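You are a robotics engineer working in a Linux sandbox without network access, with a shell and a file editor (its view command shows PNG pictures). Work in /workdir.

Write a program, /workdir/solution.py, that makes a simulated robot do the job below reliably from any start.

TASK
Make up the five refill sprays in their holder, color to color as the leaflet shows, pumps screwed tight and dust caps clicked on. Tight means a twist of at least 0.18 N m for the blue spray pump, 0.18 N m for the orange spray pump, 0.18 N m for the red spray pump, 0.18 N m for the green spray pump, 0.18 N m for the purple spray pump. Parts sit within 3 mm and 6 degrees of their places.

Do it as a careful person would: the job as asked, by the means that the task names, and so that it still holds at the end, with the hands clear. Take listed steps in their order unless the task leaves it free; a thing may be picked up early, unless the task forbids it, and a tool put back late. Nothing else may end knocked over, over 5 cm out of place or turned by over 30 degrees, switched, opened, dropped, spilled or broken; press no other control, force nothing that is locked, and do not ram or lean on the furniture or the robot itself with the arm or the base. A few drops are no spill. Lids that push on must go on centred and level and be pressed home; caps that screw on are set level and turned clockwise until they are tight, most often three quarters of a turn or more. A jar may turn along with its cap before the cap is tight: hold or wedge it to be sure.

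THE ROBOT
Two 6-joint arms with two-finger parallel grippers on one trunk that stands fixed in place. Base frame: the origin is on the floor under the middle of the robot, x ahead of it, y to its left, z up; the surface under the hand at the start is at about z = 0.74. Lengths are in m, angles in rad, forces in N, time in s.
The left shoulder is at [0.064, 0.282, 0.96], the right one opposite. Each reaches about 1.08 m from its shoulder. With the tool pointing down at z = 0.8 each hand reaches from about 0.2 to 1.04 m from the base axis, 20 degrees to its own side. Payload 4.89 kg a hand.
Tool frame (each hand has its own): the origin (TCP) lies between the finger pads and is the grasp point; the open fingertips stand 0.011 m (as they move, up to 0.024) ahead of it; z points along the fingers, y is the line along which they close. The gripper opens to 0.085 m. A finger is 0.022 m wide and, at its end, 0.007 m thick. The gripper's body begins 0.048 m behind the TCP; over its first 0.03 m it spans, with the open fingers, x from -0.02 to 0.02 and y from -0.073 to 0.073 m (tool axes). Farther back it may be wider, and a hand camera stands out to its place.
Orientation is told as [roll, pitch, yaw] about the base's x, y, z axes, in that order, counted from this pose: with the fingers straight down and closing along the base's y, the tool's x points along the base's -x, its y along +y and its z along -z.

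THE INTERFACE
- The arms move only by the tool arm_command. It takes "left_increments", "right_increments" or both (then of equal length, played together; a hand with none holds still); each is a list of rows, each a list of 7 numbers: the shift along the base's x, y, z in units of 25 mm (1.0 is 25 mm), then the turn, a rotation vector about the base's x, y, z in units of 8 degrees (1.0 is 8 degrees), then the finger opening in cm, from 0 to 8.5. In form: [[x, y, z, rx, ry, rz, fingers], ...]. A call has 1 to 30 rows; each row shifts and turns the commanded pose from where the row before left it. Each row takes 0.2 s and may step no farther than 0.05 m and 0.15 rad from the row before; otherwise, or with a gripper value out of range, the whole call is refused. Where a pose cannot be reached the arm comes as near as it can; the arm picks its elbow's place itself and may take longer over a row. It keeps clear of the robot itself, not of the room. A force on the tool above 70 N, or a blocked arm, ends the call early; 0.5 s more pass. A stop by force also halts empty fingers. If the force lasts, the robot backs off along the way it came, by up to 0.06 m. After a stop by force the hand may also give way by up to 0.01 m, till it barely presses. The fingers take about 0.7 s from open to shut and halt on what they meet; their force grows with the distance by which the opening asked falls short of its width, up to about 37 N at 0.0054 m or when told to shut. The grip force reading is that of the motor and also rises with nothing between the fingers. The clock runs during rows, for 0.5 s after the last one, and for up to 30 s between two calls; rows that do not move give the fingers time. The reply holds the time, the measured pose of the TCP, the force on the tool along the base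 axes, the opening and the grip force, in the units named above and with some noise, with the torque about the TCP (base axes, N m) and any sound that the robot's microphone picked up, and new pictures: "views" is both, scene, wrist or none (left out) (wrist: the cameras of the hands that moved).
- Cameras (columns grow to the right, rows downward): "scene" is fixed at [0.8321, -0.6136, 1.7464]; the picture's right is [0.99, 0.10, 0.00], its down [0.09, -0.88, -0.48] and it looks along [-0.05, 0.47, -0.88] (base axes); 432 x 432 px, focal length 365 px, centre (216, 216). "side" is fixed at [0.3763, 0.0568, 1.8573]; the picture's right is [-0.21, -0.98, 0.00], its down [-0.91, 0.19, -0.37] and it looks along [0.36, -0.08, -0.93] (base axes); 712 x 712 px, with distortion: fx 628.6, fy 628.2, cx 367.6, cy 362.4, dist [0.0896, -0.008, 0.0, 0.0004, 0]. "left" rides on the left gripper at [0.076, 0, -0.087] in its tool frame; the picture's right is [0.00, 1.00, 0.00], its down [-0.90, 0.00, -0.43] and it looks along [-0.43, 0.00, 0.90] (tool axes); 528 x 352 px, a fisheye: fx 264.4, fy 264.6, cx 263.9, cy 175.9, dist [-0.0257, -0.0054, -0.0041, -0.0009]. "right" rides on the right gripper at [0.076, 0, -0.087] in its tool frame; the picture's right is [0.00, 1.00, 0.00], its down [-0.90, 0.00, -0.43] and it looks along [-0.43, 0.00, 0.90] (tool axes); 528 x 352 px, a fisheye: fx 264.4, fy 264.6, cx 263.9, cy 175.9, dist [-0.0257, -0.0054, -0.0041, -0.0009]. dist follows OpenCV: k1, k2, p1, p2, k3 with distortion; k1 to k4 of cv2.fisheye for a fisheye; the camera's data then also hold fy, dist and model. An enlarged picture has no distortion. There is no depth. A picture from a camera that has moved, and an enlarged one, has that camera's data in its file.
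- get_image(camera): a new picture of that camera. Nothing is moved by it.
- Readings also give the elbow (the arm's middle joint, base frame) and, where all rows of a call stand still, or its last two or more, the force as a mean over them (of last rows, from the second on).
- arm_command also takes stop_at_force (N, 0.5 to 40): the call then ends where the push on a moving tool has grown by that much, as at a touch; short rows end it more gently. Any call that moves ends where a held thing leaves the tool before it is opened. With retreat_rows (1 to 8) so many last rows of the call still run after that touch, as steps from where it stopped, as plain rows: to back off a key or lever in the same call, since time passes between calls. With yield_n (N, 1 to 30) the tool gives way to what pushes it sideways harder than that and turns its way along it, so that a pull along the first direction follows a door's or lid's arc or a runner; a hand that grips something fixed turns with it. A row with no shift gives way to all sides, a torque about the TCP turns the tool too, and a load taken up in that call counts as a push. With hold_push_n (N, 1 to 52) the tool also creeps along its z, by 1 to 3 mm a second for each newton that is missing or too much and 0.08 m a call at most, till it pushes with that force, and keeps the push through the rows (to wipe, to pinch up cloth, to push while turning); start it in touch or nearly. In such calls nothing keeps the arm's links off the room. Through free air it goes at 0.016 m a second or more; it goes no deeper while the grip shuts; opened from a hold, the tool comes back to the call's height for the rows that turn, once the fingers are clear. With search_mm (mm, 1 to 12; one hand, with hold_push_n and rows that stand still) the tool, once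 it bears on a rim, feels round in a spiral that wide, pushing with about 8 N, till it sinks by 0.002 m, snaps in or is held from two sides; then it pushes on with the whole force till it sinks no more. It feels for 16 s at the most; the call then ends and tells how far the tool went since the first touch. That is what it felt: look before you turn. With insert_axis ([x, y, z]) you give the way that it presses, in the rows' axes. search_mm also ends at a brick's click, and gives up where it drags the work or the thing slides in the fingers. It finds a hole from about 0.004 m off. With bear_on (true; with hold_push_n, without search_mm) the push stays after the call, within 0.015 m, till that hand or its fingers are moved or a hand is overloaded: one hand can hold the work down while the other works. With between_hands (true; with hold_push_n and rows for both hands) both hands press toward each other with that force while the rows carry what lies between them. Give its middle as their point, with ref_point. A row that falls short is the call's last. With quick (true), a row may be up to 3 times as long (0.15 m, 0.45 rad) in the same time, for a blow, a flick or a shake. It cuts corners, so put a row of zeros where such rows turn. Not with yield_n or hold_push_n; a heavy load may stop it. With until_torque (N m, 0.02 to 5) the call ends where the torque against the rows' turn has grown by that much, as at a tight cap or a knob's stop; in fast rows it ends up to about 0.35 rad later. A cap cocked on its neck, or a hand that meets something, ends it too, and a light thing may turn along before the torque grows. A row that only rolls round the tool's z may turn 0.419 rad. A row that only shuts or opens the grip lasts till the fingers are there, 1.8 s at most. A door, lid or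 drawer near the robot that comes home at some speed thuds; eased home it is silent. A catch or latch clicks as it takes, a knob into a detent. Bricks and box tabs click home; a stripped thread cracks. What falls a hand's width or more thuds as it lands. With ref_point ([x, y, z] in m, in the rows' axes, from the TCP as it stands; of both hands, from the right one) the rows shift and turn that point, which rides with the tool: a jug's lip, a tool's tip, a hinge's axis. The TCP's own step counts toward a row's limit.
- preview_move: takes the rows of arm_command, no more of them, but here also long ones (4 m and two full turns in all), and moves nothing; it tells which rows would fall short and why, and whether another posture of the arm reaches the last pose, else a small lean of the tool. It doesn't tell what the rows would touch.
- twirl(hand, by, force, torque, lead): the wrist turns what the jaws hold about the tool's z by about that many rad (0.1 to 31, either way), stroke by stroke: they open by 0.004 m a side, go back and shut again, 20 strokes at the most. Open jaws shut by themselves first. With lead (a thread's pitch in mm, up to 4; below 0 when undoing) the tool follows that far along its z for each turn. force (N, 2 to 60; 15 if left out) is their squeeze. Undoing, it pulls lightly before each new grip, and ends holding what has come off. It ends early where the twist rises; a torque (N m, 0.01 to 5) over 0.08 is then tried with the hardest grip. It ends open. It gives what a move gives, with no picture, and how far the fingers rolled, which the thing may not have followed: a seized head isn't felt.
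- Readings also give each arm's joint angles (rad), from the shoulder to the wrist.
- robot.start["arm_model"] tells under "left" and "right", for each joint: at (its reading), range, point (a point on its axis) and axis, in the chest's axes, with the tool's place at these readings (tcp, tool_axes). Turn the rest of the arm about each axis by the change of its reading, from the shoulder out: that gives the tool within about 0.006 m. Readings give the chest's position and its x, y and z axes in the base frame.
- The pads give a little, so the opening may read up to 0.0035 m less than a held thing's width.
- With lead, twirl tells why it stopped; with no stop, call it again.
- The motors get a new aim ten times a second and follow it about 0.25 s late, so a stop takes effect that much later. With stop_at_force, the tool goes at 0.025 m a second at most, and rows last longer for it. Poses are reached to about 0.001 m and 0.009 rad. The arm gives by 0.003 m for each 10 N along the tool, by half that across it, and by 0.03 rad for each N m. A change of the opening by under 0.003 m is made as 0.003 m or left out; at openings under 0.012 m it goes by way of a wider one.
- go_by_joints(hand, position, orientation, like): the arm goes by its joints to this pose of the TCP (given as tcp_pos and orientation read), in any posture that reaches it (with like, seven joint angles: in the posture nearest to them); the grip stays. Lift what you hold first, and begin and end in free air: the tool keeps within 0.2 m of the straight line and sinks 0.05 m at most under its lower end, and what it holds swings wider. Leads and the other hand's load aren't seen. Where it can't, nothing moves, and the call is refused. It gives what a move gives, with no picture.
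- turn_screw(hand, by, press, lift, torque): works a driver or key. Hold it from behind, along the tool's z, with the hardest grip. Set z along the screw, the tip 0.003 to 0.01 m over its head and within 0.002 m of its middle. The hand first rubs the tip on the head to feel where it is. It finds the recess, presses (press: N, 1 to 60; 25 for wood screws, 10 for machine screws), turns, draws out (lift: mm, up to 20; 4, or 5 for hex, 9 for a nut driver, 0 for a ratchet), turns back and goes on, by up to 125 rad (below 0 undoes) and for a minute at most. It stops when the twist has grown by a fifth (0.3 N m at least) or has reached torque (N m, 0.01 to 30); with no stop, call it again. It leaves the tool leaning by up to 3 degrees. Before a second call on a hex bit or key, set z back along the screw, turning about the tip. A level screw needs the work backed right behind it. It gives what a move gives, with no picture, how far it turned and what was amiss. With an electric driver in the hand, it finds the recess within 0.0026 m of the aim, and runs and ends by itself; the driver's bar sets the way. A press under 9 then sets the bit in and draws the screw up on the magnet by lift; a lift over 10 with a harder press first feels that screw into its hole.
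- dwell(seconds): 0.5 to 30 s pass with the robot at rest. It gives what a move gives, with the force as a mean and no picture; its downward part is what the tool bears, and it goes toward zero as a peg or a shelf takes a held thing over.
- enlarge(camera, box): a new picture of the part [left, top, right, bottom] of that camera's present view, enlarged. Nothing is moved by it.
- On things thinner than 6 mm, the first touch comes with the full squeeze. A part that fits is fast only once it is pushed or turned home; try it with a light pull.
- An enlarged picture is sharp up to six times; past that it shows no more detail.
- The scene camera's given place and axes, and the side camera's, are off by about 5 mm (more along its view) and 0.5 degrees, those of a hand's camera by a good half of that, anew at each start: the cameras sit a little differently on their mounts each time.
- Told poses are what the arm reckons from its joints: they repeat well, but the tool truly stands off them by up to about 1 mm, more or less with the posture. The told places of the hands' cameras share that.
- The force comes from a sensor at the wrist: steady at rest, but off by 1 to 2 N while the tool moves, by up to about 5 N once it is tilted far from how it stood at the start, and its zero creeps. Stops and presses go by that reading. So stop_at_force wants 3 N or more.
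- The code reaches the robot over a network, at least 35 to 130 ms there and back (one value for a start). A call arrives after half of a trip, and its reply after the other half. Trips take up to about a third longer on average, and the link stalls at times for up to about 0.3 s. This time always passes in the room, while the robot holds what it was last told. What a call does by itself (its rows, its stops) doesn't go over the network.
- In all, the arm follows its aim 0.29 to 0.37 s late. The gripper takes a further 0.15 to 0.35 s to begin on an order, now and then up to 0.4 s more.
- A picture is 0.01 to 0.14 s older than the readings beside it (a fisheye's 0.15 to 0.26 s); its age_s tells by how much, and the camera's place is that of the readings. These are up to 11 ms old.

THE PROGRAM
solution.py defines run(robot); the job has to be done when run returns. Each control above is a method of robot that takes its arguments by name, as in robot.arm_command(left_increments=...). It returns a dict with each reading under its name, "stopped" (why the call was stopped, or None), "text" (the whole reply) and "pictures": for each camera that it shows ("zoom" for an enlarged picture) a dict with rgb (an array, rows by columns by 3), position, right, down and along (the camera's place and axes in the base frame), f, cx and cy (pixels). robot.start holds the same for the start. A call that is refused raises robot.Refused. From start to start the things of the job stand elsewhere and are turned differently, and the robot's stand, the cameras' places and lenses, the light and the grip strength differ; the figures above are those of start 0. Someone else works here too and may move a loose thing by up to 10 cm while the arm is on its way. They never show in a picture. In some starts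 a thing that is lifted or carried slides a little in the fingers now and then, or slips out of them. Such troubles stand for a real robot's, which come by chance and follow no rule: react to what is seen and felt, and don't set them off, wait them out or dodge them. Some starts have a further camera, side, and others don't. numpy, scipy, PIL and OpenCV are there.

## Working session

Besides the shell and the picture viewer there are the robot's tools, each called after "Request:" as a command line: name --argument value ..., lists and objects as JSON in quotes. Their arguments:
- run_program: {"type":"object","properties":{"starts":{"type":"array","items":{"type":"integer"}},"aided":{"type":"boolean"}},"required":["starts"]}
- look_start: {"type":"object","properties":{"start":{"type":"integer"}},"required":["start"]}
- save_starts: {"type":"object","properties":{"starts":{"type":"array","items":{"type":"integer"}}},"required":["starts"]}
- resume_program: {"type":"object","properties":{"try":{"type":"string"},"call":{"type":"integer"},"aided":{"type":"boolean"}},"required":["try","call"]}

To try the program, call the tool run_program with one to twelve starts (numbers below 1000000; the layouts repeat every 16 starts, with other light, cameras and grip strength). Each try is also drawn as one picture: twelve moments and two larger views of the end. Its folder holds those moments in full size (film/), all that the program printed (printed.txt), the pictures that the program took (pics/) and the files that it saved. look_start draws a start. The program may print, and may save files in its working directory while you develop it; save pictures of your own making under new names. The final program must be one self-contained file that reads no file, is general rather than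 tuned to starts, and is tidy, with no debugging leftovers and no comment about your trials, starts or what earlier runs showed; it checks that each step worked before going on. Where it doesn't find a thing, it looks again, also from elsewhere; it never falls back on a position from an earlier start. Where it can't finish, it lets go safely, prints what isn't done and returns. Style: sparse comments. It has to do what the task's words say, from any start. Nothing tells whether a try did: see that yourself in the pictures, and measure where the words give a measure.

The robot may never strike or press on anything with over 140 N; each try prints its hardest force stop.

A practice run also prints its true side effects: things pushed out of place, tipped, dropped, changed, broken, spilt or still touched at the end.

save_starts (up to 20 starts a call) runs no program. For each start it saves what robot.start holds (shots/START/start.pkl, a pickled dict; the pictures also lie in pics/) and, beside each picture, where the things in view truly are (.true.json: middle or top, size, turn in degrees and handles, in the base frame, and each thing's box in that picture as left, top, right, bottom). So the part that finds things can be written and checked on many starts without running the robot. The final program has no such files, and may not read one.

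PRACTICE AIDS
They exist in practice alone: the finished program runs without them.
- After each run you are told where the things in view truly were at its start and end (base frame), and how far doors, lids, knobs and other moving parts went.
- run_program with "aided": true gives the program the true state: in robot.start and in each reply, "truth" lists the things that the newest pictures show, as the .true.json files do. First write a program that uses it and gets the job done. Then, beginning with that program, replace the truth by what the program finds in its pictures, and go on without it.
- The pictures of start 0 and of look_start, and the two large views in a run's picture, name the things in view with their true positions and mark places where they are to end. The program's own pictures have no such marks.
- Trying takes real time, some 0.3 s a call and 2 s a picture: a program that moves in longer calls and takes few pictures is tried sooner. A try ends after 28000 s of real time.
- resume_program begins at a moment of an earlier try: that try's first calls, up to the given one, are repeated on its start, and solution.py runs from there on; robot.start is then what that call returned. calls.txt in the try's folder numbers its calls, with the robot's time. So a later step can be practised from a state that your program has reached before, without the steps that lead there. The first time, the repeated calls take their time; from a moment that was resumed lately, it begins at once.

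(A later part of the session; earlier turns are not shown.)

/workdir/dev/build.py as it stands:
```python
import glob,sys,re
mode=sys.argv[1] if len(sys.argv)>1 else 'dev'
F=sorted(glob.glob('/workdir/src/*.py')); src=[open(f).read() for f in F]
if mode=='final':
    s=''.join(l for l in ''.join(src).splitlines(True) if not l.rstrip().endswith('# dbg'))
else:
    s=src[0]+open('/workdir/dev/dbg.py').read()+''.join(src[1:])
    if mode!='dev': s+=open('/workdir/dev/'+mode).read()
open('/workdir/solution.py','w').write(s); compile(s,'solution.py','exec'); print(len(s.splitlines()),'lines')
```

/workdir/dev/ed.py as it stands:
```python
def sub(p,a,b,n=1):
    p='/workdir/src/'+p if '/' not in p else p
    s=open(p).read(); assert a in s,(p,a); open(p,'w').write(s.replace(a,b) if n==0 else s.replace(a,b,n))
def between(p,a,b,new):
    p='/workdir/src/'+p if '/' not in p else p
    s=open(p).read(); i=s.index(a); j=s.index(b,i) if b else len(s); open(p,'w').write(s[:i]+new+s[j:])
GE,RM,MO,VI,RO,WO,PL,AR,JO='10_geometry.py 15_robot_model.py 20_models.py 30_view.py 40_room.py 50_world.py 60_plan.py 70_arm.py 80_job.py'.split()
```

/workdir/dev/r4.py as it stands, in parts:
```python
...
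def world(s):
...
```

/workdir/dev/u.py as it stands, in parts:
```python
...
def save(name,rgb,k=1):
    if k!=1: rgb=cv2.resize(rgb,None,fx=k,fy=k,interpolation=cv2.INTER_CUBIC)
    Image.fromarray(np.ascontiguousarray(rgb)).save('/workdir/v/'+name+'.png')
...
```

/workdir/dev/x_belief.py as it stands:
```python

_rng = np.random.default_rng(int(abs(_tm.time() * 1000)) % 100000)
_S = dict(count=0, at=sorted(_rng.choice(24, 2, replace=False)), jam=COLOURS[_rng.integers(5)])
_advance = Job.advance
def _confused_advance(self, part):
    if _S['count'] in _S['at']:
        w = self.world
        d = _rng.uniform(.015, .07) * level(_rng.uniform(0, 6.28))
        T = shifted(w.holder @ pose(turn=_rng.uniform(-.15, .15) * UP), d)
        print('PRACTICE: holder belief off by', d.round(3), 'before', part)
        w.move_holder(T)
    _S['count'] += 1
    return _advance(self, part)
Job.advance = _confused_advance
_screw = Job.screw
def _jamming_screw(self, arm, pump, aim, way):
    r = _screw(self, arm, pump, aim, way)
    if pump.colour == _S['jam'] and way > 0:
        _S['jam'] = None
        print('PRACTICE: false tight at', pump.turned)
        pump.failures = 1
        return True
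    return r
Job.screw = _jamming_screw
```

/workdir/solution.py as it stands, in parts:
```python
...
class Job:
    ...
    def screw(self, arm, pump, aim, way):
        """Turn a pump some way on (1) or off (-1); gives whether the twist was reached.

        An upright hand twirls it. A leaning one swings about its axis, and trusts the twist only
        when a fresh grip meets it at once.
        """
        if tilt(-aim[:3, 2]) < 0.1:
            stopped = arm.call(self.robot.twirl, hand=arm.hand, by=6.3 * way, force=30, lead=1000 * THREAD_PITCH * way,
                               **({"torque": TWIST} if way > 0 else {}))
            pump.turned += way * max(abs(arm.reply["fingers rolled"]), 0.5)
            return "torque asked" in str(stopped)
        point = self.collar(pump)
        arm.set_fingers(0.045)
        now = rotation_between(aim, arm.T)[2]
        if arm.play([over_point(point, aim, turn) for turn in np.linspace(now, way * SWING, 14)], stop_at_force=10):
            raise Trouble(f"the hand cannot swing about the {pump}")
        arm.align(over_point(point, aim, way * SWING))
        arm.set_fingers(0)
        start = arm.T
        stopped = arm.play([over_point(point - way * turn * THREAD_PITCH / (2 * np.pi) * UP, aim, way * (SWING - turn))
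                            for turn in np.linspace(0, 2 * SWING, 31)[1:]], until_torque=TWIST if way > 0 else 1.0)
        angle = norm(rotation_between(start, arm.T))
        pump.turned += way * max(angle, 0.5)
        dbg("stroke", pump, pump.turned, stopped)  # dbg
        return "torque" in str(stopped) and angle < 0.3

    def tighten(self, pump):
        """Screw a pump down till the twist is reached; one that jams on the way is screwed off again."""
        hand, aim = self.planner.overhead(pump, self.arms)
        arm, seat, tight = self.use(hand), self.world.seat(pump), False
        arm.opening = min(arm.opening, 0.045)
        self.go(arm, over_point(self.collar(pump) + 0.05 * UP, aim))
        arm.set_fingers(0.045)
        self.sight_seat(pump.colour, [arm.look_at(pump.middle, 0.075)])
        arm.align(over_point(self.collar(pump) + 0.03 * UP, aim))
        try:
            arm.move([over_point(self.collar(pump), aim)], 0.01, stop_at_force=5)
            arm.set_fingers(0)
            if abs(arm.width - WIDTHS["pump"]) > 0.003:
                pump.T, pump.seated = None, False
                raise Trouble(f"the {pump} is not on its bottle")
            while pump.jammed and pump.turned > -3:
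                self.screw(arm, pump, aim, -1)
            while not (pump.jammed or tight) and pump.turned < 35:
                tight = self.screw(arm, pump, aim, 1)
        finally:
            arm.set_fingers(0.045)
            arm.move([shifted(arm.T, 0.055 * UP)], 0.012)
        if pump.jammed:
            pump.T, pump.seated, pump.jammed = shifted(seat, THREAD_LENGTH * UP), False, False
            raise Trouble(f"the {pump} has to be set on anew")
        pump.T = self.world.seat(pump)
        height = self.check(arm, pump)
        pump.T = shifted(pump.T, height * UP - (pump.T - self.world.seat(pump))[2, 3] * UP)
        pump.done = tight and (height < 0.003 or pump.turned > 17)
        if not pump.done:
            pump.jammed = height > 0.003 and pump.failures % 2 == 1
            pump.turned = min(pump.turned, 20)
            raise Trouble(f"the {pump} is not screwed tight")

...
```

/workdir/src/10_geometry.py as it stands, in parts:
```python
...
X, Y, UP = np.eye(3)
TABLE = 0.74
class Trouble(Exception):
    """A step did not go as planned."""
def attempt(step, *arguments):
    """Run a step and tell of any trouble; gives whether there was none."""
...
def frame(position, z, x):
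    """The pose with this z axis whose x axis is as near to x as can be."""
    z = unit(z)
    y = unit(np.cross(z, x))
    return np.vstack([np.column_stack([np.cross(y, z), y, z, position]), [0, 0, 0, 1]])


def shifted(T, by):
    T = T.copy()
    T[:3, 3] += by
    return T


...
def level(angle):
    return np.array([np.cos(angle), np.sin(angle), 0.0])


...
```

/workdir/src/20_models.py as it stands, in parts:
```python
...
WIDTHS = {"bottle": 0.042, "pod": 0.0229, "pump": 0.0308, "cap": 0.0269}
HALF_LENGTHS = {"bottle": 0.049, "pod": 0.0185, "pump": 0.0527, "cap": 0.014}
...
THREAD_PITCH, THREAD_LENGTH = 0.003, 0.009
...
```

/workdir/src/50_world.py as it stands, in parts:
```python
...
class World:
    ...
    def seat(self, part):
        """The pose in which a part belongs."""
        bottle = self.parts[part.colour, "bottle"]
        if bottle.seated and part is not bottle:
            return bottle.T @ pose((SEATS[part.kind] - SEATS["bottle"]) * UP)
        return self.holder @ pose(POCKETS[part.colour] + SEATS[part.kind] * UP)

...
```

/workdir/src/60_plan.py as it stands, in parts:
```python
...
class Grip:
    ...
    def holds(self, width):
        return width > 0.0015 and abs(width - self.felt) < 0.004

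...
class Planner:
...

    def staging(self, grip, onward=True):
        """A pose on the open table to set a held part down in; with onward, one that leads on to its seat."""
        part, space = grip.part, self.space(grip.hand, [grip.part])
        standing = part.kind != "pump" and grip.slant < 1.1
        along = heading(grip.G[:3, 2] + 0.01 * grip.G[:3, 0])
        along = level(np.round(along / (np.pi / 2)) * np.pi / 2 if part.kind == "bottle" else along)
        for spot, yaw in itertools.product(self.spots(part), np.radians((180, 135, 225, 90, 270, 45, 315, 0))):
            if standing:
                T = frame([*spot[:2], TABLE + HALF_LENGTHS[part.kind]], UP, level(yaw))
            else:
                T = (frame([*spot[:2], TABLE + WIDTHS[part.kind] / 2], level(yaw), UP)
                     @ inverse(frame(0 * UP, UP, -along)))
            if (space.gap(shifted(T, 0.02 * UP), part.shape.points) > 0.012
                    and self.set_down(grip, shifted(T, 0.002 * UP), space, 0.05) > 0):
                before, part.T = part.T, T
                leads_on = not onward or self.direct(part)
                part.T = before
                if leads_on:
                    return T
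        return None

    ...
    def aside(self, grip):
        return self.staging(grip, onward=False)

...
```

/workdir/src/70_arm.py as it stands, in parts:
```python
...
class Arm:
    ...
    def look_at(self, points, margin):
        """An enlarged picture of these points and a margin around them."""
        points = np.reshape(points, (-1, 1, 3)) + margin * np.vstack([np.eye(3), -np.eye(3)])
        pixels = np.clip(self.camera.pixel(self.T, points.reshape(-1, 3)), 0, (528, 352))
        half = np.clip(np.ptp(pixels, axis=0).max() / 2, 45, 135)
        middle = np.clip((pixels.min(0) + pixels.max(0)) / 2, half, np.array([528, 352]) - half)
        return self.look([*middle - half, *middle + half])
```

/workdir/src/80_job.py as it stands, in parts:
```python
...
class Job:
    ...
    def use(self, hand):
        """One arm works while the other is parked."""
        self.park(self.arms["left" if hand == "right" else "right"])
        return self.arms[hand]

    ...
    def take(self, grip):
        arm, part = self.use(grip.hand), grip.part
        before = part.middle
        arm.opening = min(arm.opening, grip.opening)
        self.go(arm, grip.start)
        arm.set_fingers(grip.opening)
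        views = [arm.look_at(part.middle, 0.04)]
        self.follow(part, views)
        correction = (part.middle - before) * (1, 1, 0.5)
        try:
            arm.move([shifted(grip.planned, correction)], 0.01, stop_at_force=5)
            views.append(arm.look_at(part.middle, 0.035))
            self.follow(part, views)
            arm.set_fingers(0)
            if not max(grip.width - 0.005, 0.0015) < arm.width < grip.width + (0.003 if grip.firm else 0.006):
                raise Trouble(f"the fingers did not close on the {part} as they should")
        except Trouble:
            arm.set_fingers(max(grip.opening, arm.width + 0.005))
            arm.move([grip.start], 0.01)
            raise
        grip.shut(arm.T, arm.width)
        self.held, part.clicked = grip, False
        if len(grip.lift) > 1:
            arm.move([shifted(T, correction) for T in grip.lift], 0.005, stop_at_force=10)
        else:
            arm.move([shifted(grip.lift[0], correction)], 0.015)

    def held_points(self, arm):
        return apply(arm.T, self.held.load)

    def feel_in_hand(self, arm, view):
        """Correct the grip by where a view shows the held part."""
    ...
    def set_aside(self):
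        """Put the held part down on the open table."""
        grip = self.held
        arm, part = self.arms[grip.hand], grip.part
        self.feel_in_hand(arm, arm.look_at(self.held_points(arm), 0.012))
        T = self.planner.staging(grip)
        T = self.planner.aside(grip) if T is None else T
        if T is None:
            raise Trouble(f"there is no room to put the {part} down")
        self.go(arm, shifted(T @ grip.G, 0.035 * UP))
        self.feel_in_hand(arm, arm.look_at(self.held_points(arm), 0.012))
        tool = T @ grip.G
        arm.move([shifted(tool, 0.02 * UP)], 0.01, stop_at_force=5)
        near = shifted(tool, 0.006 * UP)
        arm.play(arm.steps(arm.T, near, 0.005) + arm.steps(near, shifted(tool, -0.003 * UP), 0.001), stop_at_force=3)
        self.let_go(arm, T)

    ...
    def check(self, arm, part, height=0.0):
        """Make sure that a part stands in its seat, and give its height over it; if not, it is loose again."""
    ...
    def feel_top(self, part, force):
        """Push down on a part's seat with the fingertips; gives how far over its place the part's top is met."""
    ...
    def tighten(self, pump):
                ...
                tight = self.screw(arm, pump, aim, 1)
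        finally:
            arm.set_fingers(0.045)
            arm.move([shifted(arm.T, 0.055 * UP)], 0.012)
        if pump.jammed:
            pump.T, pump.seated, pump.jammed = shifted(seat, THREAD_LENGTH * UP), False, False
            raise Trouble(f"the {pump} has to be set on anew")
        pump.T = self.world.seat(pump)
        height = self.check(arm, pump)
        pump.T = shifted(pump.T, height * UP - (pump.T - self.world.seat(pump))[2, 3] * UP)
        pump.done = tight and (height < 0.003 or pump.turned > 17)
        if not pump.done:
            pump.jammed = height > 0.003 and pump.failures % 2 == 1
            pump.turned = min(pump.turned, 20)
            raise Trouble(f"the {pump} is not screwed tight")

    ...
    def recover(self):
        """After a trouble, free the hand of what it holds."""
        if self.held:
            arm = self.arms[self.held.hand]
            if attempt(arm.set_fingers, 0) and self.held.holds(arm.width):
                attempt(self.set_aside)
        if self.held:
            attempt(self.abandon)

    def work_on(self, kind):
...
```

```bash
cd /workdir/dev && export OMP_NUM_THREADS=1 OPENBLAS_NUM_THREADS=1 && python - <<'E'
from ed import *
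sub(JO,"""        height = self.check(arm, pump)
        pump.T = shifted(pump.T, height * UP - (pump.T - self.world.seat(pump))[2, 3] * UP)
        pump.done = tight and (height < 0.003 or pump.turned > 17)
""","""        height = self.check(arm, pump)
        run_down = pump.turned * THREAD_PITCH / (2 * np.pi) > 0.9 * THREAD_LENGTH
        if not run_down:
            height = self.feel_top(pump, 3)[1]
        pump.T = shifted(pump.T, height * UP - (pump.T - self.world.seat(pump))[2, 3] * UP)
        pump.done = tight and (run_down or height < 0.003)
""")
sub(JO,"""        T = self.planner.staging(grip)
        T = self.planner.aside(grip) if T is None else T
        if T is None:
            raise Trouble(f"there is no room to put the {part} down")
""","""        for onward, incline in ((True, 0), (False, 0), (False, 0.35), (False, 0.7)):
            T = self.planner.staging(grip, onward, incline)
            if T is not None:
                break
        else:
            raise Trouble(f"there is no room to put the {part} down")
""")
sub(JO,"""            if attempt(arm.set_fingers, 0) and self.held.holds(arm.width):
                attempt(self.set_aside)
""","""            if attempt(arm.set_fingers, 0) and self.held.holds(arm.width):
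                if self.holder_moved:
                    attempt(self.look_everywhere)
                attempt(self.set_aside)
""")
sub(JO,"""        arm, part = self.arms[grip.hand], grip.part
        self.feel_in_hand(arm, arm.look_at(self.held_points(arm), 0.012))
        for onward""","""        arm, part = self.use(grip.hand), grip.part
        self.feel_in_hand(arm, arm.look_at(self.held_points(arm), 0.012))
        for onward""")
sub(PL,'''    def staging(self, grip, onward=True):
        """A pose on the open table to set a held part down in; with onward, one that leads on to its seat."""
''','''    def staging(self, grip, onward=True, incline=0.0):
        """A pose on the open table to set a held part down in; with onward, one that leads on to its seat.

        With an incline, only the lower end of a lying part touches the table.
        """
''')
sub(PL,"""                T = (frame([*spot[:2], TABLE + WIDTHS[part.kind] / 2], level(yaw), UP)
""","""                height = max(WIDTHS[part.kind] / 2, HALF_LENGTHS[part.kind] * np.sin(incline) + 0.002)
                T = (frame([*spot[:2], TABLE + height], level(yaw) + np.tan(incline) * UP, UP)
""")
E
cat >> x_belief.py <<'E'
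_insert = Job.insert
def _failing_insert(self):
    g = self.held
    if g.part.kind == 'pump' and g.slant < .6 and not getattr(g.part, '_failed', 0):
        g.part._failed = 1
        raise Trouble('PRACTICE: %s held from the top (%.2f) does not go in' % (g.part, g.slant))
    return _insert(self)
Job.insert = _failing_insert
E
cd .. && python dev/build.py x_belief.py
```

```text
2285 lines
```

Request:
run_program --starts '[3027,3026,3028,3030]' --aided false

```text
start 3027: the program ran to its end; ended at 3347 s after 1294 calls; force stops 0; side effects: none; picture: runs/026_start3027/film.png
truly, at the start (base frame, m): bottle holder middle [0.787, -0.045, 0.76], turned -90.0 degrees; blue refill bottle middle [0.872, 0.304, 0.793], turned -142.0 degrees; blue refill pod middle [0.744, 0.29, 0.762], turned -90.0 degrees; orange refill bottle middle [0.886, 0.146, 0.789], turned 8.0 degrees; orange refill pod middle [0.915, 0.029, 0.758], turned 140.0 degrees; red refill bottle middle [0.987, -0.345, 0.789], turned -30.0 degrees; red refill pod middle [0.596, 0.449, 0.758], turned -156.0 degrees; green refill bottle middle [1.004, 0.333, 0.789], turned -11.0 degrees; green refill pod middle [0.744, -0.42, 0.762], turned -90.0 degrees; purple refill bottle middle [0.887, -0.197, 0.789], turned 106.0 degrees; purple refill pod middle [0.744, -0.32, 0.762], turned -90.0 degrees; blue spray pump middle [0.732, 0.226, 0.76], turned 117.0 degrees; blue dust cap middle [0.872, 0.081, 0.754], turned 164.0 degrees; orange spray pump middle [0.628, 0.082, 0.756], turned 99.0 degrees; orange dust cap middle [0.606, 0.172, 0.754], turned 132.0 degrees; red spray pump middle [0.81, 0.29, 0.805], turned -90.0 degrees
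truly, at the end (base frame, m): bottle holder middle [0.787, -0.045, 0.76], turned -90.0 degrees; blue refill bottle middle [0.794, 0.091, 0.799], turned -178.0 degrees; blue refill pod middle [0.794, 0.09, 0.838], turned -100.0 degrees; orange refill bottle middle [0.794, 0.023, 0.799], turned -90.0 degrees; orange refill pod middle [0.794, 0.023, 0.838], turned 140.0 degrees; red refill bottle middle [0.795, -0.045, 0.799], turned -90.0 degrees; red refill pod middle [0.795, -0.046, 0.838], turned 163.0 degrees; green refill bottle middle [0.795, -0.113, 0.799], turned -88.0 degrees; green refill pod middle [0.795, -0.114, 0.838], turned -59.0 degrees; purple refill bottle middle [0.796, -0.181, 0.799], turned 179.0 degrees; purple refill pod middle [0.796, -0.181, 0.838], turned -85.0 degrees; blue spray pump middle [0.794, 0.091, 0.829], turned -170.0 degrees; blue dust cap middle [0.794, 0.091, 0.874], turned 171.0 degrees; orange spray pump middle [0.794, 0.023, 0.838], turned 103.0 degrees; orange dust cap middle [0.606, 0.172, 0.754], turned 132.0 degrees; red spray pump middle [0.795, -0.045, 0.829], turned -84.0 degrees
PRACTICE: holder belief off by [0.042 0.022 0.   ] before blue pump
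the holder is not where it was
PRACTICE: holder belief off by [ 0.035 -0.022  0.   ] before orange pump
the holder is not where it was
PRACTICE: false tight at 6.301
the orange pump is not screwed tight
the orange pump has to be set on anew
PRACTICE: red pump held from the top (0.00) does not go in
PRACTICE: green pump held from the top (0.00) does not go in
PRACTICE: orange pump held from the top (0.00) does not go in
the orange pump is not where it was
the orange pump was not found
the orange pump was not found
the orange pump was not found
the orange pump was not found
the orange pump is not where it was
there is no room over the orange pump
there is no room over the orange pump
there is no room over the orange pump
there is no room over the orange pump
there is no room over the orange pump
there is no room over the orange pump
there is no room over the orange pump
there is no room over the orange pump
there is no room over the orange pump
there is no room over the orange pump
there is no room over the orange pump
there is no room over the orange pump
there is no room over the orange pump
there is no room over the orange pump
there is no room over the orange pump
there is no room over the orange pump
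there is no room over the orange pump
Not done: orange pump, orange cap

start 3026: the program ran to its end; ended at 5276 s after 2256 calls; force stops 0; side effects: none; picture: runs/026_start3026/film.png
truly, at the start (base frame, m): bottle holder middle [0.801, 0.0, 0.76], turned -92.0 degrees; blue refill bottle middle [0.874, 0.312, 0.793], turned -65.0 degrees; blue refill pod middle [0.744, 0.34, 0.762], turned -90.0 degrees; orange refill bottle middle [0.876, 0.508, 0.789], turned 63.0 degrees; orange refill pod middle [0.704, 0.348, 0.762], turned 14.0 degrees; red refill bottle middle [0.694, -0.053, 0.789], turned 86.0 degrees; red refill pod middle [0.728, 0.512, 0.758], turned -154.0 degrees; green refill bottle middle [0.607, 0.117, 0.789], turned -173.0 degrees; green refill pod middle [0.744, -0.37, 0.762], turned -90.0 degrees; purple refill bottle middle [0.657, -0.161, 0.789], turned 178.0 degrees; purple refill pod middle [0.744, -0.27, 0.762], turned -90.0 degrees; blue spray pump middle [1.049, 0.283, 0.755], turned 138.0 degrees; blue dust cap middle [0.59, 0.199, 0.754], turned -80.0 degrees; orange spray pump middle [0.684, 0.046, 0.756], turned -69.0 degrees; orange dust cap middle [0.6, 0.464, 0.754], turned 77.0 degrees; red spray pump middle [0.81, 0.34, 0.805], turned -90.0 degrees
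truly, at the end (base frame, m): bottle holder middle [0.801, 0.0, 0.76], turned -92.0 degrees; blue refill bottle middle [0.814, 0.135, 0.799], turned 178.0 degrees; blue refill pod middle [0.814, 0.135, 0.838], turned -104.0 degrees; orange refill bottle middle [0.617, -0.002, 0.761], turned 178.0 degrees; orange refill pod middle [0.573, 0.0, 0.76], turned 157.0 degrees; red refill bottle middle [0.809, 0.0, 0.799], turned -3.0 degrees; red refill pod middle [0.809, 0.0, 0.838], turned 171.0 degrees; green refill bottle middle [0.807, -0.068, 0.799], turned -91.0 degrees; green refill pod middle [0.807, -0.067, 0.838], turned -68.0 degrees; purple refill bottle middle [0.805, -0.136, 0.799], turned 88.0 degrees; purple refill pod middle [0.805, -0.136, 0.838], turned -77.0 degrees; blue spray pump middle [0.814, 0.135, 0.829], turned 43.0 degrees; blue dust cap middle [0.814, 0.135, 0.874], turned -88.0 degrees; orange spray pump middle [0.578, 0.0, 0.761], turned 90.0 degrees; orange dust cap middle [0.6, 0.464, 0.754], turned 77.0 degrees; red spray pump middle [0.809, 0.0, 0.829], turned -111.0 degrees
PRACTICE: holder belief off by [ 0.011 -0.023  0.   ] before blue bottle
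the holder is not where it was
the part has slipped out of the left hand
PRACTICE: false tight at 6.301
the orange pump is not screwed tight
the orange pump has to be set on anew
PRACTICE: red pump held from the top (0.00) does not go in
PRACTICE: holder belief off by [-0.013 -0.018  0.   ] before red pump
the holder is not where it was
PRACTICE: orange pump held from the top (0.00) does not go in
the orange pump is not where it was
the orange pump was not found
the orange pump is not where it was
the orange pump is not where it was
the right arm has no clear route
there is no room over the orange pump
the orange pump is not where it was
the orange pump is not where it was
there is no room over the orange pump
there is no room over the orange pump
there is no room over the orange pump
there is no room over the orange pump
there is no room over the orange pump
there is no room over the orange pump
there is no room over the orange pump
there is no room over the orange pump
there is no room over the orange pump
there is no room over the orange pump
there is no room over the orange pump
there is no room over the orange pump
there is no room over the orange pump
there is no room over the orange pump
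there is no room over the orange pump
Not done: orange pump, orange cap

start 3028: the simulator could not run this start; take another

start 3030: the program ran to its end; ended at 2536 s after 896 calls; force stops 0; side effects: none; picture: runs/026_start3030/film.png
truly, at the start (base frame, m): bottle holder middle [0.795, 0.043, 0.76], turned -92.0 degrees; blue refill bottle middle [0.553, 0.127, 0.789], turned -173.0 degrees; blue refill pod middle [0.744, 0.39, 0.762], turned -90.0 degrees; orange refill bottle middle [0.949, 0.592, 0.789], turned -30.0 degrees; orange refill pod middle [0.656, 0.089, 0.758], turned 77.0 degrees; red refill bottle middle [0.901, -0.223, 0.793], turned -110.0 degrees; red refill pod middle [0.909, 0.454, 0.762], turned 174.0 degrees; green refill bottle middle [0.869, 0.363, 0.793], turned 121.0 degrees; green refill pod middle [0.744, -0.32, 0.762], turned -90.0 degrees; purple refill bottle middle [0.645, -0.024, 0.789], turned -35.0 degrees; purple refill pod middle [0.744, -0.22, 0.762], turned -90.0 degrees; blue spray pump middle [0.702, 0.22, 0.756], turned -97.0 degrees; blue dust cap middle [1.02, 0.378, 0.754], turned 46.0 degrees; orange spray pump middle [0.695, 0.423, 0.759], turned -85.0 degrees; orange dust cap middle [0.536, 0.251, 0.754], turned -37.0 degrees; red spray pump middle [0.81, 0.39, 0.805], turned -90.0 degrees
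truly, at the end (base frame, m): bottle holder middle [0.795, 0.043, 0.76], turned -92.0 degrees; blue refill bottle middle [0.807, 0.178, 0.799], turned -179.0 degrees; blue refill pod middle [0.808, 0.179, 0.838], turned -98.0 degrees; orange refill bottle middle [0.805, 0.11, 0.799], turned -180.0 degrees; orange refill pod middle [0.805, 0.111, 0.838], turned 84.0 degrees; red refill bottle middle [0.803, 0.043, 0.799], turned 179.0 degrees; red refill pod middle [0.803, 0.043, 0.838], turned 140.0 degrees; green refill bottle middle [0.801, -0.026, 0.799], turned 179.0 degrees; green refill pod middle [0.801, -0.025, 0.838], turned -77.0 degrees; purple refill bottle middle [0.8, -0.093, 0.799], turned -2.0 degrees; purple refill pod middle [0.799, -0.093, 0.838], turned -79.0 degrees; blue spray pump middle [0.807, 0.178, 0.829], turned 166.0 degrees; blue dust cap middle [0.807, 0.178, 0.874], turned 33.0 degrees; orange spray pump middle [0.805, 0.11, 0.829], turned 98.0 degrees; orange dust cap middle [0.805, 0.11, 0.874], turned -48.0 degrees; red spray pump middle [0.803, 0.043, 0.829], turned -111.0 degrees
PRACTICE: holder belief off by [ 0.042 -0.053  0.   ] before orange bottle
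the holder is not where it was
the blue pump is not where it was
PRACTICE: holder belief off by [-0.036  0.016  0.   ] before blue pump
the holder is not where it was
PRACTICE: false tight at 6.301
the orange pump is not screwed tight
the orange pump has to be set on anew
PRACTICE: red pump held from the top (0.00) does not go in
PRACTICE: green pump held from the top (0.00) does not go in
the green pump is not where it was
PRACTICE: orange pump held from the top (0.00) does not go in
the orange pump is not where it was
All five sprays are made up.
```

```bash
cd /workdir; for s in 3026 3027; do echo "#### $s"; awk '/false tight/{f=1} f' runs/026_start$s/dbg.txt | grep -v "holder \[\|bottle \[\|follow" | awk '/===== orange/{p=1} /===== (red|green|blue|purple)/{p=0} p||NR<5' | cut -c1-190 | head -42; done
```

```text
#### 3026
[462 1029s] PRINT PRACTICE: false tight at 6.301
[465 1032s] check orange pump [-0.608 -0.729  0.251] 0.232 0.469 0.914
[469 1039s] check orange pump [-0.   0.2  2.1] 0.741 0.487 0.945
[469 1039s] check orange pump [ 0.29  -0.368  1.038] 0.620 0.801 0.973
[475 1054s] ===== orange pump 2
[484 1093s]   reply l [0.8117, 0.067, 0.8708] F [1.1, -0.3, -0.1] w 0.045 {'fingers rolled': '-6.283', 'strokes': '3'}
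[485 1111s]   reply l [0.8116, 0.0669, 0.8762] F [1.7, -0.6, -0.4] w 0.030 {'stopped': 'it has come off its thread and is still held', 'fingers rolled': '-3.142', 'strokes': '2'}
[487 1115s] PRINT the orange pump has to be set on anew
[783 1966s] ===== orange pump 3
[790 1981s]    part orange pump [0.812 0.068 0.838] axis [-0.   -0.01  1.  ] 0.882
[790 1981s] grip orange pump left aside False slant 0.016 width 0.031 1
[797 1996s] PRINT PRACTICE: orange pump held from the top (0.00) does not go in
[799 1997s] inhand orange pump loose [-0.65 -0.09  1.56] 1.5deg final [-0.03 -0.08  0.08] -0.1deg slid 0.95 0.541
[802 2004s] inhand orange pump loose [-0.8  -0.23  1.05] -0.0deg final [-0.01 -0.19  0.04] -0.0deg slid 0.67 0.284
[807 2015s] ===== orange pump 4
[813 2027s]    LOST orange pump
[813 2027s] PRINT the orange pump is not where it was
[813 2027s] ===== orange pump 5
[817 2036s] check orange pump [-0.054 -0.318  0.866] 0.471 0.310 0.000
[817 2036s] check orange pump [-0.1  0.5 -2.1] 1.276 0.281 0.004
[817 2036s] check orange pump [ 0.137 -0.256 -1.316] 0.398 0.250 0.000
[882 2186s]    LOST orange pump
[886 2200s] felt orange pump -6.780
[888 2204s] PRINT the orange pump was not found
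[888 2204s] ===== orange pump 6
[892 2211s] check orange pump [-0.84  -0.312  0.513] 1.730 0.236 0.001
[892 2211s] check orange pump [-0.84  -0.09  -1.031] 1.879 0.281 0.000
[892 2211s] check orange pump [-0.765 -0.384 -0.4  ] 1.320 0.244 0.000
[898 2219s]    part orange pump [ 0.365 -0.005  0.793] axis [-0. -0. -1.] 0.465
[904 2231s]    LOST orange pump
[904 2231s] PRINT the orange pump is not where it was
[904 2231s] ===== orange pump 7
[908 2239s] check orange pump [-0.075 -0.541  0.484] 0.635 0.327 0.000
[908 2239s] check orange pump [ 0.404  0.12  -0.193] 0.595 0.280 0.000
[908 2239s] check orange pump [ 0.226 -0.419  0.13 ] 0.162 0.261 0.000
[914 2250s]    part orange pump [0.558 0.022 0.756] axis [ 0.05 -1.   -0.03] 0.514
[920 2265s]    LOST orange pump
[920 2265s] PRINT the orange pump is not where it was
[920 2265s] ===== orange pump 8
[924 2276s] check orange pump [-0.287 -0.193  0.695] 0.479 0.298 0.000
[924 2276s] check orange pump [-0.1  0.3 -1.7] 0.911 0.294 0.000
[924 2276s] check orange pump [-0.051  0.005 -0.658] 0.267 0.244 0.000
#### 3027
[450 1048s] PRINT PRACTICE: false tight at 6.301
[453 1052s] check orange pump [0.495 0.414 0.707] 0.341 0.487 0.943
[457 1060s] check orange pump [ 0.8 -0.5  2.3] 1.233 0.596 0.952
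[461 1073s] felt orange pump 6.330
[463 1077s] ===== orange pump 2
[472 1117s]   reply r [0.7945, 0.0224, 0.8725] F [-0.8, -0.3, 0.7] w 0.046 {'fingers rolled': '-6.283', 'strokes': '3'}
[473 1136s]   reply r [0.7941, 0.0222, 0.8784] F [-0.7, -0.1, 0.0] w 0.030 {'stopped': 'it has come off its thread and is still held', 'fingers rolled': '-3.142', 'strokes': '2'}
[475 1140s] PRINT the orange pump has to be set on anew
[657 1833s] ===== orange pump 3
[663 1843s]    part orange pump [0.794 0.023 0.837] axis [-0. -0.  1.] 0.907
[670 1860s]    part orange pump [0.794 0.023 0.837] axis [-0.  0.  1.] 0.897
[670 1860s] grip orange pump left aside False slant 0.034 width 0.031 1
[678 1878s] PRINT PRACTICE: orange pump held from the top (0.00) does not go in
[680 1879s] inhand orange pump loose [-0.84  0.15  1.34] 1.8deg final [-0.84  0.15  1.34] 1.8deg slid 1.32 0.511
[683 1888s] inhand orange pump loose [-0.31 -0.22  1.07] 1.3deg final [-0.1  -0.09 -0.06] 0.1deg slid 0.94 0.366
[687 1898s] ===== orange pump 4
[693 1910s]    part orange pump [0.571 0.    0.759] axis [-0.75 -0.66  0.05] 0.652
[700 1928s]    LOST orange pump
[700 1928s] PRINT the orange pump is not where it was
[700 1928s] ===== orange pump 5
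[704 1940s] check orange pump [ 0.532 -0.433  1.291] 0.527 0.211 0.013
[704 1940s] check orange pump [-0.099 -0.075  0.433] 0.603 0.169 0.012
[704 1940s] check orange pump [ 0.33  -0.384 -0.679] 0.911 0.223 0.004
[772 2103s]    LOST orange pump
[776 2119s] felt orange pump -6.182
[778 2123s] PRINT the orange pump was not found
[778 2123s] ===== orange pump 6
[782 2130s] check orange pump [ 0.212  0.813 -0.236] 0.302 0.201 0.013
[782 2130s] check orange pump [ 0.244 -0.741  1.022] 0.463 0.193 0.009
[782 2130s] check orange pump [ 0.569 -0.172 -0.705] 0.390 0.239 0.004
[851 2294s]    LOST orange pump
[855 2310s] felt orange pump -6.531
[857 2314s] PRINT the orange pump was not found
[857 2314s] ===== orange pump 7
[861 2322s] check orange pump [-0.202  0.015 -0.129] 0.526 0.211 0.002
[861 2322s] check orange pump [-0.08   0.195 -1.028] 0.222 0.208 0.002
[861 2322s] check orange pump [ 0.951 -0.37  -0.847] 0.614 0.137 0.000
[931 2493s]    LOST orange pump
[935 2509s] felt orange pump -6.043
[937 2514s] PRINT the orange pump was not found
[937 2514s] ===== orange pump 8
[941 2521s] check orange pump [-0.564  0.325 -0.728] 0.367 0.235 0.013
```

```bash
cd /workdir && python - <<'E'
import glob,os
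from PIL import Image, ImageDraw
def zooms(d):
    ps=sorted(glob.glob(d+'/pics/*zoom*.png'),key=lambda p:int(os.path.basename(p).split('_')[0]))
    calls=[l.split() for l in open(d+'/calls.txt') if 'enlarge' in l]
    return list(zip(ps,calls))
sel=[(p,c) for p,c in zooms('runs/026_start3026') if 1990<float(c[1])<2028][-5:]+[(p,c) for p,c in zooms('runs/026_start3027') if 1875<float(c[1])<1929][:5]
S=290
W=Image.new('RGB',(5*S,((len(sel)+4)//5)*S))
for i,(p,c) in enumerate(sel):
    im=Image.open(p).convert('RGB').resize((S,S)); ImageDraw.Draw(im).text((3,3),c[0]+' @'+c[1],fill=(255,255,0)); W.paste(im,((i%5)*S,(i//5)*S))
W.save('v/a.png')
E
```

```text
(no output)
```

View /workdir/v/a.png

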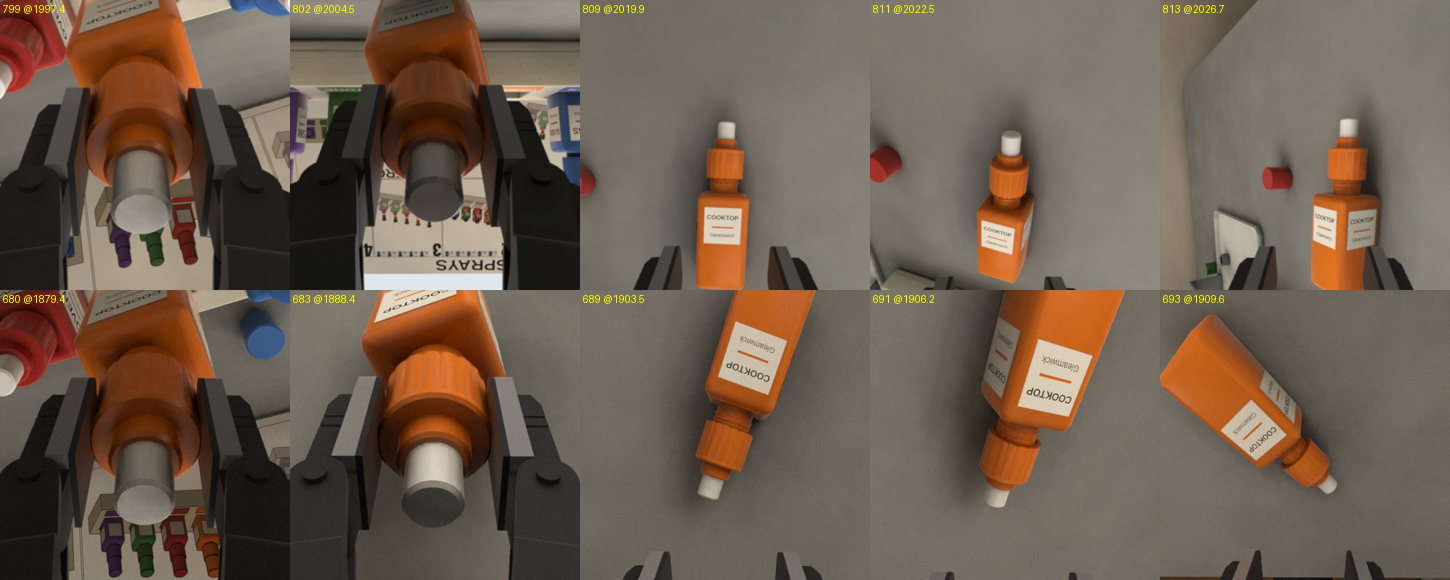

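```bash
cd /workdir/dev && export OMP_NUM_THREADS=1 OPENBLAS_NUM_THREADS=1 && python - <<'E'
from ed import *
sub(JO,'''"""Turn a pump some way on (1) or off (-1); gives whether the twist was reached.''','''"""Turn a pump some way on (1) or off (-1); gives whether it is tight, or off its thread.''')
sub(JO,'''            return "torque asked" in str(stopped)
''','''            return ("torque asked" if way > 0 else "come off") in str(stopped)
''')
sub(JO,'''one that jams on the way is screwed off again."""''','''one that has jammed is backed off for a new beginning."""''')
sub(JO,"arm, seat, tight = self.use(hand), self.world.seat(pump), False","arm, ended = self.use(hand), False")
sub(JO,'''            while pump.jammed and pump.turned > -3:
                self.screw(arm, pump, aim, -1)
            while not (pump.jammed or tight) and pump.turned < 35:
                tight = self.screw(arm, pump, aim, 1)
''','''            while not ended and -3 < pump.turned < 35:
                ended = self.screw(arm, pump, aim, -1 if pump.jammed else 1)
''')
sub(JO,'''            pump.T, pump.seated, pump.jammed = shifted(seat, THREAD_LENGTH * UP), False, False
            raise Trouble(f"the {pump} has to be set on anew")
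''','''            pump.T, pump.turned, pump.jammed = shifted(self.world.seat(pump), THREAD_LENGTH * UP), 0.0, False
            return
''')
sub(JO,"pump.done = tight and (run_down","pump.done = ended and (run_down")
E
cd .. && python dev/build.py final && sed -n '/def screw/,/# ---- the whole/p' solution.py && awk 'length>120' solution.py; python dev/build.py x_belief.py
```

```text
2175 lines
    def screw(self, arm, pump, aim, way):
        """Turn a pump some way on (1) or off (-1); gives whether it is tight, or off its thread.

        An upright hand twirls it. A leaning one swings about its axis, and trusts the twist only
        when a fresh grip meets it at once.
        """
        if tilt(-aim[:3, 2]) < 0.1:
            stopped = arm.call(self.robot.twirl, hand=arm.hand, by=6.3 * way, force=30, lead=1000 * THREAD_PITCH * way,
                               **({"torque": TWIST} if way > 0 else {}))
            pump.turned += way * max(abs(arm.reply["fingers rolled"]), 0.5)
            return ("torque asked" if way > 0 else "come off") in str(stopped)
        point = self.collar(pump)
        arm.set_fingers(0.045)
        now = rotation_between(aim, arm.T)[2]
        if arm.play([over_point(point, aim, turn) for turn in np.linspace(now, way * SWING, 14)], stop_at_force=10):
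            raise Trouble(f"the hand cannot swing about the {pump}")
        arm.align(over_point(point, aim, way * SWING))
        arm.set_fingers(0)
        start = arm.T
        stopped = arm.play([over_point(point - way * turn * THREAD_PITCH / (2 * np.pi) * UP, aim, way * (SWING - turn))
                            for turn in np.linspace(0, 2 * SWING, 31)[1:]], until_torque=TWIST if way > 0 else 1.0)
        angle = norm(rotation_between(start, arm.T))
        pump.turned += way * max(angle, 0.5)
        return "torque" in str(stopped) and angle < 0.3

    def tighten(self, pump):
        """Screw a pump down till the twist is reached; one that has jammed is backed off for a new beginning."""
        hand, aim = self.planner.overhead(pump, self.arms)
        arm, ended = self.use(hand), False
        arm.opening = min(arm.opening, 0.045)
        self.go(arm, over_point(self.collar(pump) + 0.05 * UP, aim))
        arm.set_fingers(0.045)
        self.sight_seat(pump.colour, [arm.look_at(pump.middle, 0.075)])
        arm.align(over_point(self.collar(pump) + 0.03 * UP, aim))
        try:
            arm.move([over_point(self.collar(pump), aim)], 0.01, stop_at_force=5)
            arm.set_fingers(0)
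            if abs(arm.width - WIDTHS["pump"]) > 0.003:
                pump.T, pump.seated = None, False
                raise Trouble(f"the {pump} is not on its bottle")
            while not ended and -3 < pump.turned < 35:
                ended = self.screw(arm, pump, aim, -1 if pump.jammed else 1)
        finally:
            arm.set_fingers(0.045)
            arm.move([shifted(arm.T, 0.055 * UP)], 0.012)
        if pump.jammed:
            pump.T, pump.turned, pump.jammed = shifted(self.world.seat(pump), THREAD_LENGTH * UP), 0.0, False
            return
        pump.T = self.world.seat(pump)
        height = self.check(arm, pump)
        run_down = pump.turned * THREAD_PITCH / (2 * np.pi) > 0.9 * THREAD_LENGTH
        if not run_down:
            height = self.feel_top(pump, 3)[1]
        pump.T = shifted(pump.T, height * UP - (pump.T - self.world.seat(pump))[2, 3] * UP)
        pump.done = ended and (run_down or height < 0.003)
        if not pump.done:
            pump.jammed = height > 0.003 and pump.failures % 2 == 1
            pump.turned = min(pump.turned, 20)
            raise Trouble(f"the {pump} is not screwed tight")

    # ---- the whole
2283 lines
```

```bash
cd /workdir/dev && export OMP_NUM_THREADS=1 OPENBLAS_NUM_THREADS=1 && python - <<'E'
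from ed import *
sub(JO,"run_down = pump.turned *","run_down = ended and pump.turned *")
sub(JO,"pump.turned = min(pump.turned, 20)","pump.turned = np.clip(THREAD_LENGTH - height, 0, THREAD_LENGTH) / THREAD_PITCH * 2 * np.pi")
E
cd .. && python dev/build.py final && awk 'length>120' solution.py; python dev/build.py x_belief.py
```

```text
2175 lines
2283 lines
```

Request:
run_program --starts '[3026,3027,3029]' --aided false

```text
start 3026: the program ran to its end; ended at 2241 s after 860 calls; force stops 0; side effects: none; picture: runs/027_start3026/film.png
truly, at the start (base frame, m): bottle holder middle [0.801, 0.0, 0.76], turned -92.0 degrees; blue refill bottle middle [0.874, 0.312, 0.793], turned -65.0 degrees; blue refill pod middle [0.744, 0.34, 0.762], turned -90.0 degrees; orange refill bottle middle [0.876, 0.508, 0.789], turned 63.0 degrees; orange refill pod middle [0.704, 0.348, 0.762], turned 14.0 degrees; red refill bottle middle [0.694, -0.053, 0.789], turned 86.0 degrees; red refill pod middle [0.728, 0.512, 0.758], turned -154.0 degrees; green refill bottle middle [0.607, 0.117, 0.789], turned -173.0 degrees; green refill pod middle [0.744, -0.37, 0.762], turned -90.0 degrees; purple refill bottle middle [0.657, -0.161, 0.789], turned 178.0 degrees; purple refill pod middle [0.744, -0.27, 0.762], turned -90.0 degrees; blue spray pump middle [1.049, 0.283, 0.755], turned 138.0 degrees; blue dust cap middle [0.59, 0.199, 0.754], turned -80.0 degrees; orange spray pump middle [0.684, 0.046, 0.756], turned -69.0 degrees; orange dust cap middle [0.6, 0.464, 0.754], turned 77.0 degrees; red spray pump middle [0.81, 0.34, 0.805], turned -90.0 degrees
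truly, at the end (base frame, m): bottle holder middle [0.801, 0.0, 0.76], turned -92.0 degrees; blue refill bottle middle [0.813, 0.135, 0.799], turned -91.0 degrees; blue refill pod middle [0.813, 0.135, 0.838], turned -91.0 degrees; orange refill bottle middle [0.811, 0.067, 0.799], turned 0.0 degrees; orange refill pod middle [0.811, 0.067, 0.838], turned -1.0 degrees; red refill bottle middle [0.809, -0.001, 0.799], turned -1.0 degrees; red refill pod middle [0.808, -0.001, 0.838], turned 173.0 degrees; green refill bottle middle [0.806, -0.068, 0.799], turned -92.0 degrees; green refill pod middle [0.806, -0.068, 0.838], turned -64.0 degrees; purple refill bottle middle [0.805, -0.137, 0.799], turned 88.0 degrees; purple refill pod middle [0.804, -0.137, 0.838], turned -104.0 degrees; blue spray pump middle [0.813, 0.135, 0.829], turned 44.0 degrees; blue dust cap middle [0.813, 0.135, 0.874], turned -74.0 degrees; orange spray pump middle [0.811, 0.067, 0.829], turned 164.0 degrees; orange dust cap middle [0.811, 0.067, 0.874], turned 37.0 degrees; red spray pump middle [0.809, -0.001, 0.829], turned -91.0 degrees
PRACTICE: holder belief off by [-0.039  0.038  0.   ] before green bottle
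the holder is not where it was
the blue pump is not where it was
PRACTICE: holder belief off by [0.045 0.013 0.   ] before blue pump
the holder is not where it was
PRACTICE: red pump held from the top (0.00) does not go in
PRACTICE: false tight at 6.283
the purple pump is not screwed tight
All five sprays are made up.

start 3027: the program ran to its end; ended at 2170 s after 788 calls; force stops 0; side effects: none; picture: runs/027_start3027/film.png
truly, at the start (base frame, m): bottle holder middle [0.787, -0.045, 0.76], turned -90.0 degrees; blue refill bottle middle [0.872, 0.304, 0.793], turned -142.0 degrees; blue refill pod middle [0.744, 0.29, 0.762], turned -90.0 degrees; orange refill bottle middle [0.886, 0.146, 0.789], turned 8.0 degrees; orange refill pod middle [0.915, 0.029, 0.758], turned 140.0 degrees; red refill bottle middle [0.987, -0.345, 0.789], turned -30.0 degrees; red refill pod middle [0.596, 0.449, 0.758], turned -156.0 degrees; green refill bottle middle [1.004, 0.333, 0.789], turned -11.0 degrees; green refill pod middle [0.744, -0.42, 0.762], turned -90.0 degrees; purple refill bottle middle [0.887, -0.197, 0.789], turned 106.0 degrees; purple refill pod middle [0.744, -0.32, 0.762], turned -90.0 degrees; blue spray pump middle [0.732, 0.226, 0.76], turned 117.0 degrees; blue dust cap middle [0.872, 0.081, 0.754], turned 164.0 degrees; orange spray pump middle [0.628, 0.082, 0.756], turned 99.0 degrees; orange dust cap middle [0.606, 0.172, 0.754], turned 132.0 degrees; red spray pump middle [0.81, 0.29, 0.805], turned -90.0 degrees
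truly, at the end (base frame, m): bottle holder middle [0.787, -0.045, 0.76], turned -90.0 degrees; blue refill bottle middle [0.794, 0.092, 0.799], turned -180.0 degrees; blue refill pod middle [0.794, 0.091, 0.838], turned -103.0 degrees; orange refill bottle middle [0.795, 0.023, 0.799], turned -89.0 degrees; orange refill pod middle [0.795, 0.023, 0.838], turned 147.0 degrees; red refill bottle middle [0.796, -0.045, 0.799], turned -91.0 degrees; red refill pod middle [0.795, -0.045, 0.838], turned 159.0 degrees; green refill bottle middle [0.796, -0.113, 0.799], turned -88.0 degrees; green refill pod middle [0.796, -0.113, 0.838], turned -60.0 degrees; purple refill bottle middle [0.796, -0.181, 0.799], turned -178.0 degrees; purple refill pod middle [0.796, -0.181, 0.838], turned 78.0 degrees; blue spray pump middle [0.794, 0.092, 0.829], turned -77.0 degrees; blue dust cap middle [0.794, 0.092, 0.874], turned 156.0 degrees; orange spray pump middle [0.795, 0.023, 0.829], turned 164.0 degrees; orange dust cap middle [0.795, 0.023, 0.874], turned 123.0 degrees; red spray pump middle [0.796, -0.045, 0.829], turned -88.0 degrees
PRACTICE: holder belief off by [-0.025 -0.035  0.   ] before purple pod
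the holder is not where it was
PRACTICE: holder belief off by [-0.034 -0.034  0.   ] before blue pump
the holder is not where it was
PRACTICE: red pump held from the top (0.00) does not go in
PRACTICE: green pump held from the top (0.00) does not go in
PRACTICE: false tight at 6.301
the purple pump is not screwed tight
All five sprays are made up.

start 3029: the program ran to its end; ended at 2209 s after 852 calls; force stops 0; side effects: none; picture: runs/027_start3029/film.png
truly, at the start (base frame, m): bottle holder middle [0.743, -0.129, 0.76], turned -27.0 degrees; blue refill bottle middle [0.864, 0.18, 0.793], turned 11.0 degrees; blue refill pod middle [0.744, 0.24, 0.762], turned -90.0 degrees; orange refill bottle middle [0.811, 0.424, 0.789], turned -99.0 degrees; orange refill pod middle [0.714, 0.036, 0.758], turned -96.0 degrees; red refill bottle middle [0.907, -0.56, 0.789], turned 44.0 degrees; red refill pod middle [0.91, 0.064, 0.758], turned 111.0 degrees; green refill bottle middle [1.013, 0.189, 0.789], turned 148.0 degrees; green refill pod middle [0.745, -0.436, 0.762], turned 127.0 degrees; purple refill bottle middle [0.624, -0.394, 0.789], turned -1.0 degrees; purple refill pod middle [0.744, -0.37, 0.762], turned -90.0 degrees; blue spray pump middle [0.715, 0.384, 0.754], turned 61.0 degrees; blue dust cap middle [1.029, 0.322, 0.754], turned -149.0 degrees; orange spray pump middle [0.717, 0.117, 0.767], turned 68.0 degrees; orange dust cap middle [0.83, 0.081, 0.754], turned -149.0 degrees; red spray pump middle [0.823, 0.273, 0.759], turned 165.0 degrees
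truly, at the end (base frame, m): bottle holder middle [0.743, -0.129, 0.76], turned -27.0 degrees; blue refill bottle middle [0.625, -0.06, 0.799], turned -28.0 degrees; blue refill pod middle [0.625, -0.06, 0.838], turned -117.0 degrees; orange refill bottle middle [0.685, -0.092, 0.799], turned -117.0 degrees; orange refill pod middle [0.685, -0.092, 0.838], turned -99.0 degrees; red refill bottle middle [0.746, -0.122, 0.799], turned 64.0 degrees; red refill pod middle [0.746, -0.123, 0.838], turned -117.0 degrees; green refill bottle middle [0.806, -0.154, 0.799], turned 151.0 degrees; green refill pod middle [0.806, -0.154, 0.838], turned 149.0 degrees; purple refill bottle middle [0.867, -0.185, 0.799], turned -26.0 degrees; purple refill pod middle [0.866, -0.185, 0.838], turned -82.0 degrees; blue spray pump middle [0.625, -0.06, 0.829], turned 115.0 degrees; blue dust cap middle [0.625, -0.06, 0.874], turned 178.0 degrees; orange spray pump middle [0.685, -0.092, 0.829], turned 115.0 degrees; orange dust cap middle [0.685, -0.092, 0.874], turned -167.0 degrees; red spray pump middle [0.746, -0.122, 0.829], turned 35.0 degrees
PRACTICE: holder belief off by [0.036 0.042 0.   ] before red pod
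the holder is not where it was
PRACTICE: purple pump held from the top (0.00) does not go in
the purple pump is not where it was
PRACTICE: green pump held from the top (0.00) does not go in
PRACTICE: holder belief off by [ 0.018 -0.017  0.   ] before green pump
the holder is not where it was
PRACTICE: false tight at 6.301
the red pump is not screwed tight
the purple cap is not where it was
All five sprays are made up.
```

```bash
cd /workdir && export OMP_NUM_THREADS=1 OPENBLAS_NUM_THREADS=1 && for s in 3026 3027; do grep -A40 "false tight" runs/027_start$s/dbg.txt | grep "felt\|rolled" | sed 's/reply.*{/{/' | cut -c1-130 | head -8; grep "check purple cap" runs/027_start$s/dbg.txt | head -1; done; python dev/build.py final; grep -n "dbg\|PRACTICE" solution.py; awk 'length>120' solution.py; md5sum solution.py; cp solution.py dev/final_v2.py
```

```text
[695 1838s] felt purple pump 6.195
[706 1862s]   {'stopped': 'it has come off its thread and is still held', 'fingers rolled': '-2.094', 'strokes': '2'}
[717 1901s]   {'fingers rolled': '6.283', 'strokes': '3'}
[718 1930s]   {'fingers rolled': '6.283', 'strokes': '3'}
[719 1957s]   {'stopped': 'the twist at the wrist rose to the torque asked for', 'fingers rolled': '2.286', 'strokes': '3'}
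[726 1972s] felt purple pump 0.725
[854 2230s] check purple cap [-0.264  0.351  0.476] 0.247 0.791 0.978
[627 1696s] felt purple pump 6.637
[638 1754s]   {'fingers rolled': '-6.301', 'strokes': '4'}
[639 1763s]   {'stopped': 'it has come off its thread and is still held', 'fingers rolled': '-2.618', 'strokes': '2'}
[650 1815s]   {'fingers rolled': '6.301', 'strokes': '4'}
[651 1848s]   {'fingers rolled': '6.301', 'strokes': '4'}
[652 1880s]   {'fingers rolled': '6.301', 'strokes': '4'}
[653 1894s]   {'stopped': 'the twist at the wrist rose to the torque asked for', 'fingers rolled': '0.227', 'strokes': '2'}
[782 2154s] check purple cap [ 0.081 -0.022  0.155] 0.181 0.792 0.980
2175 lines
ad365e4bb159cf3436b4d67d3e044689  solution.py
```

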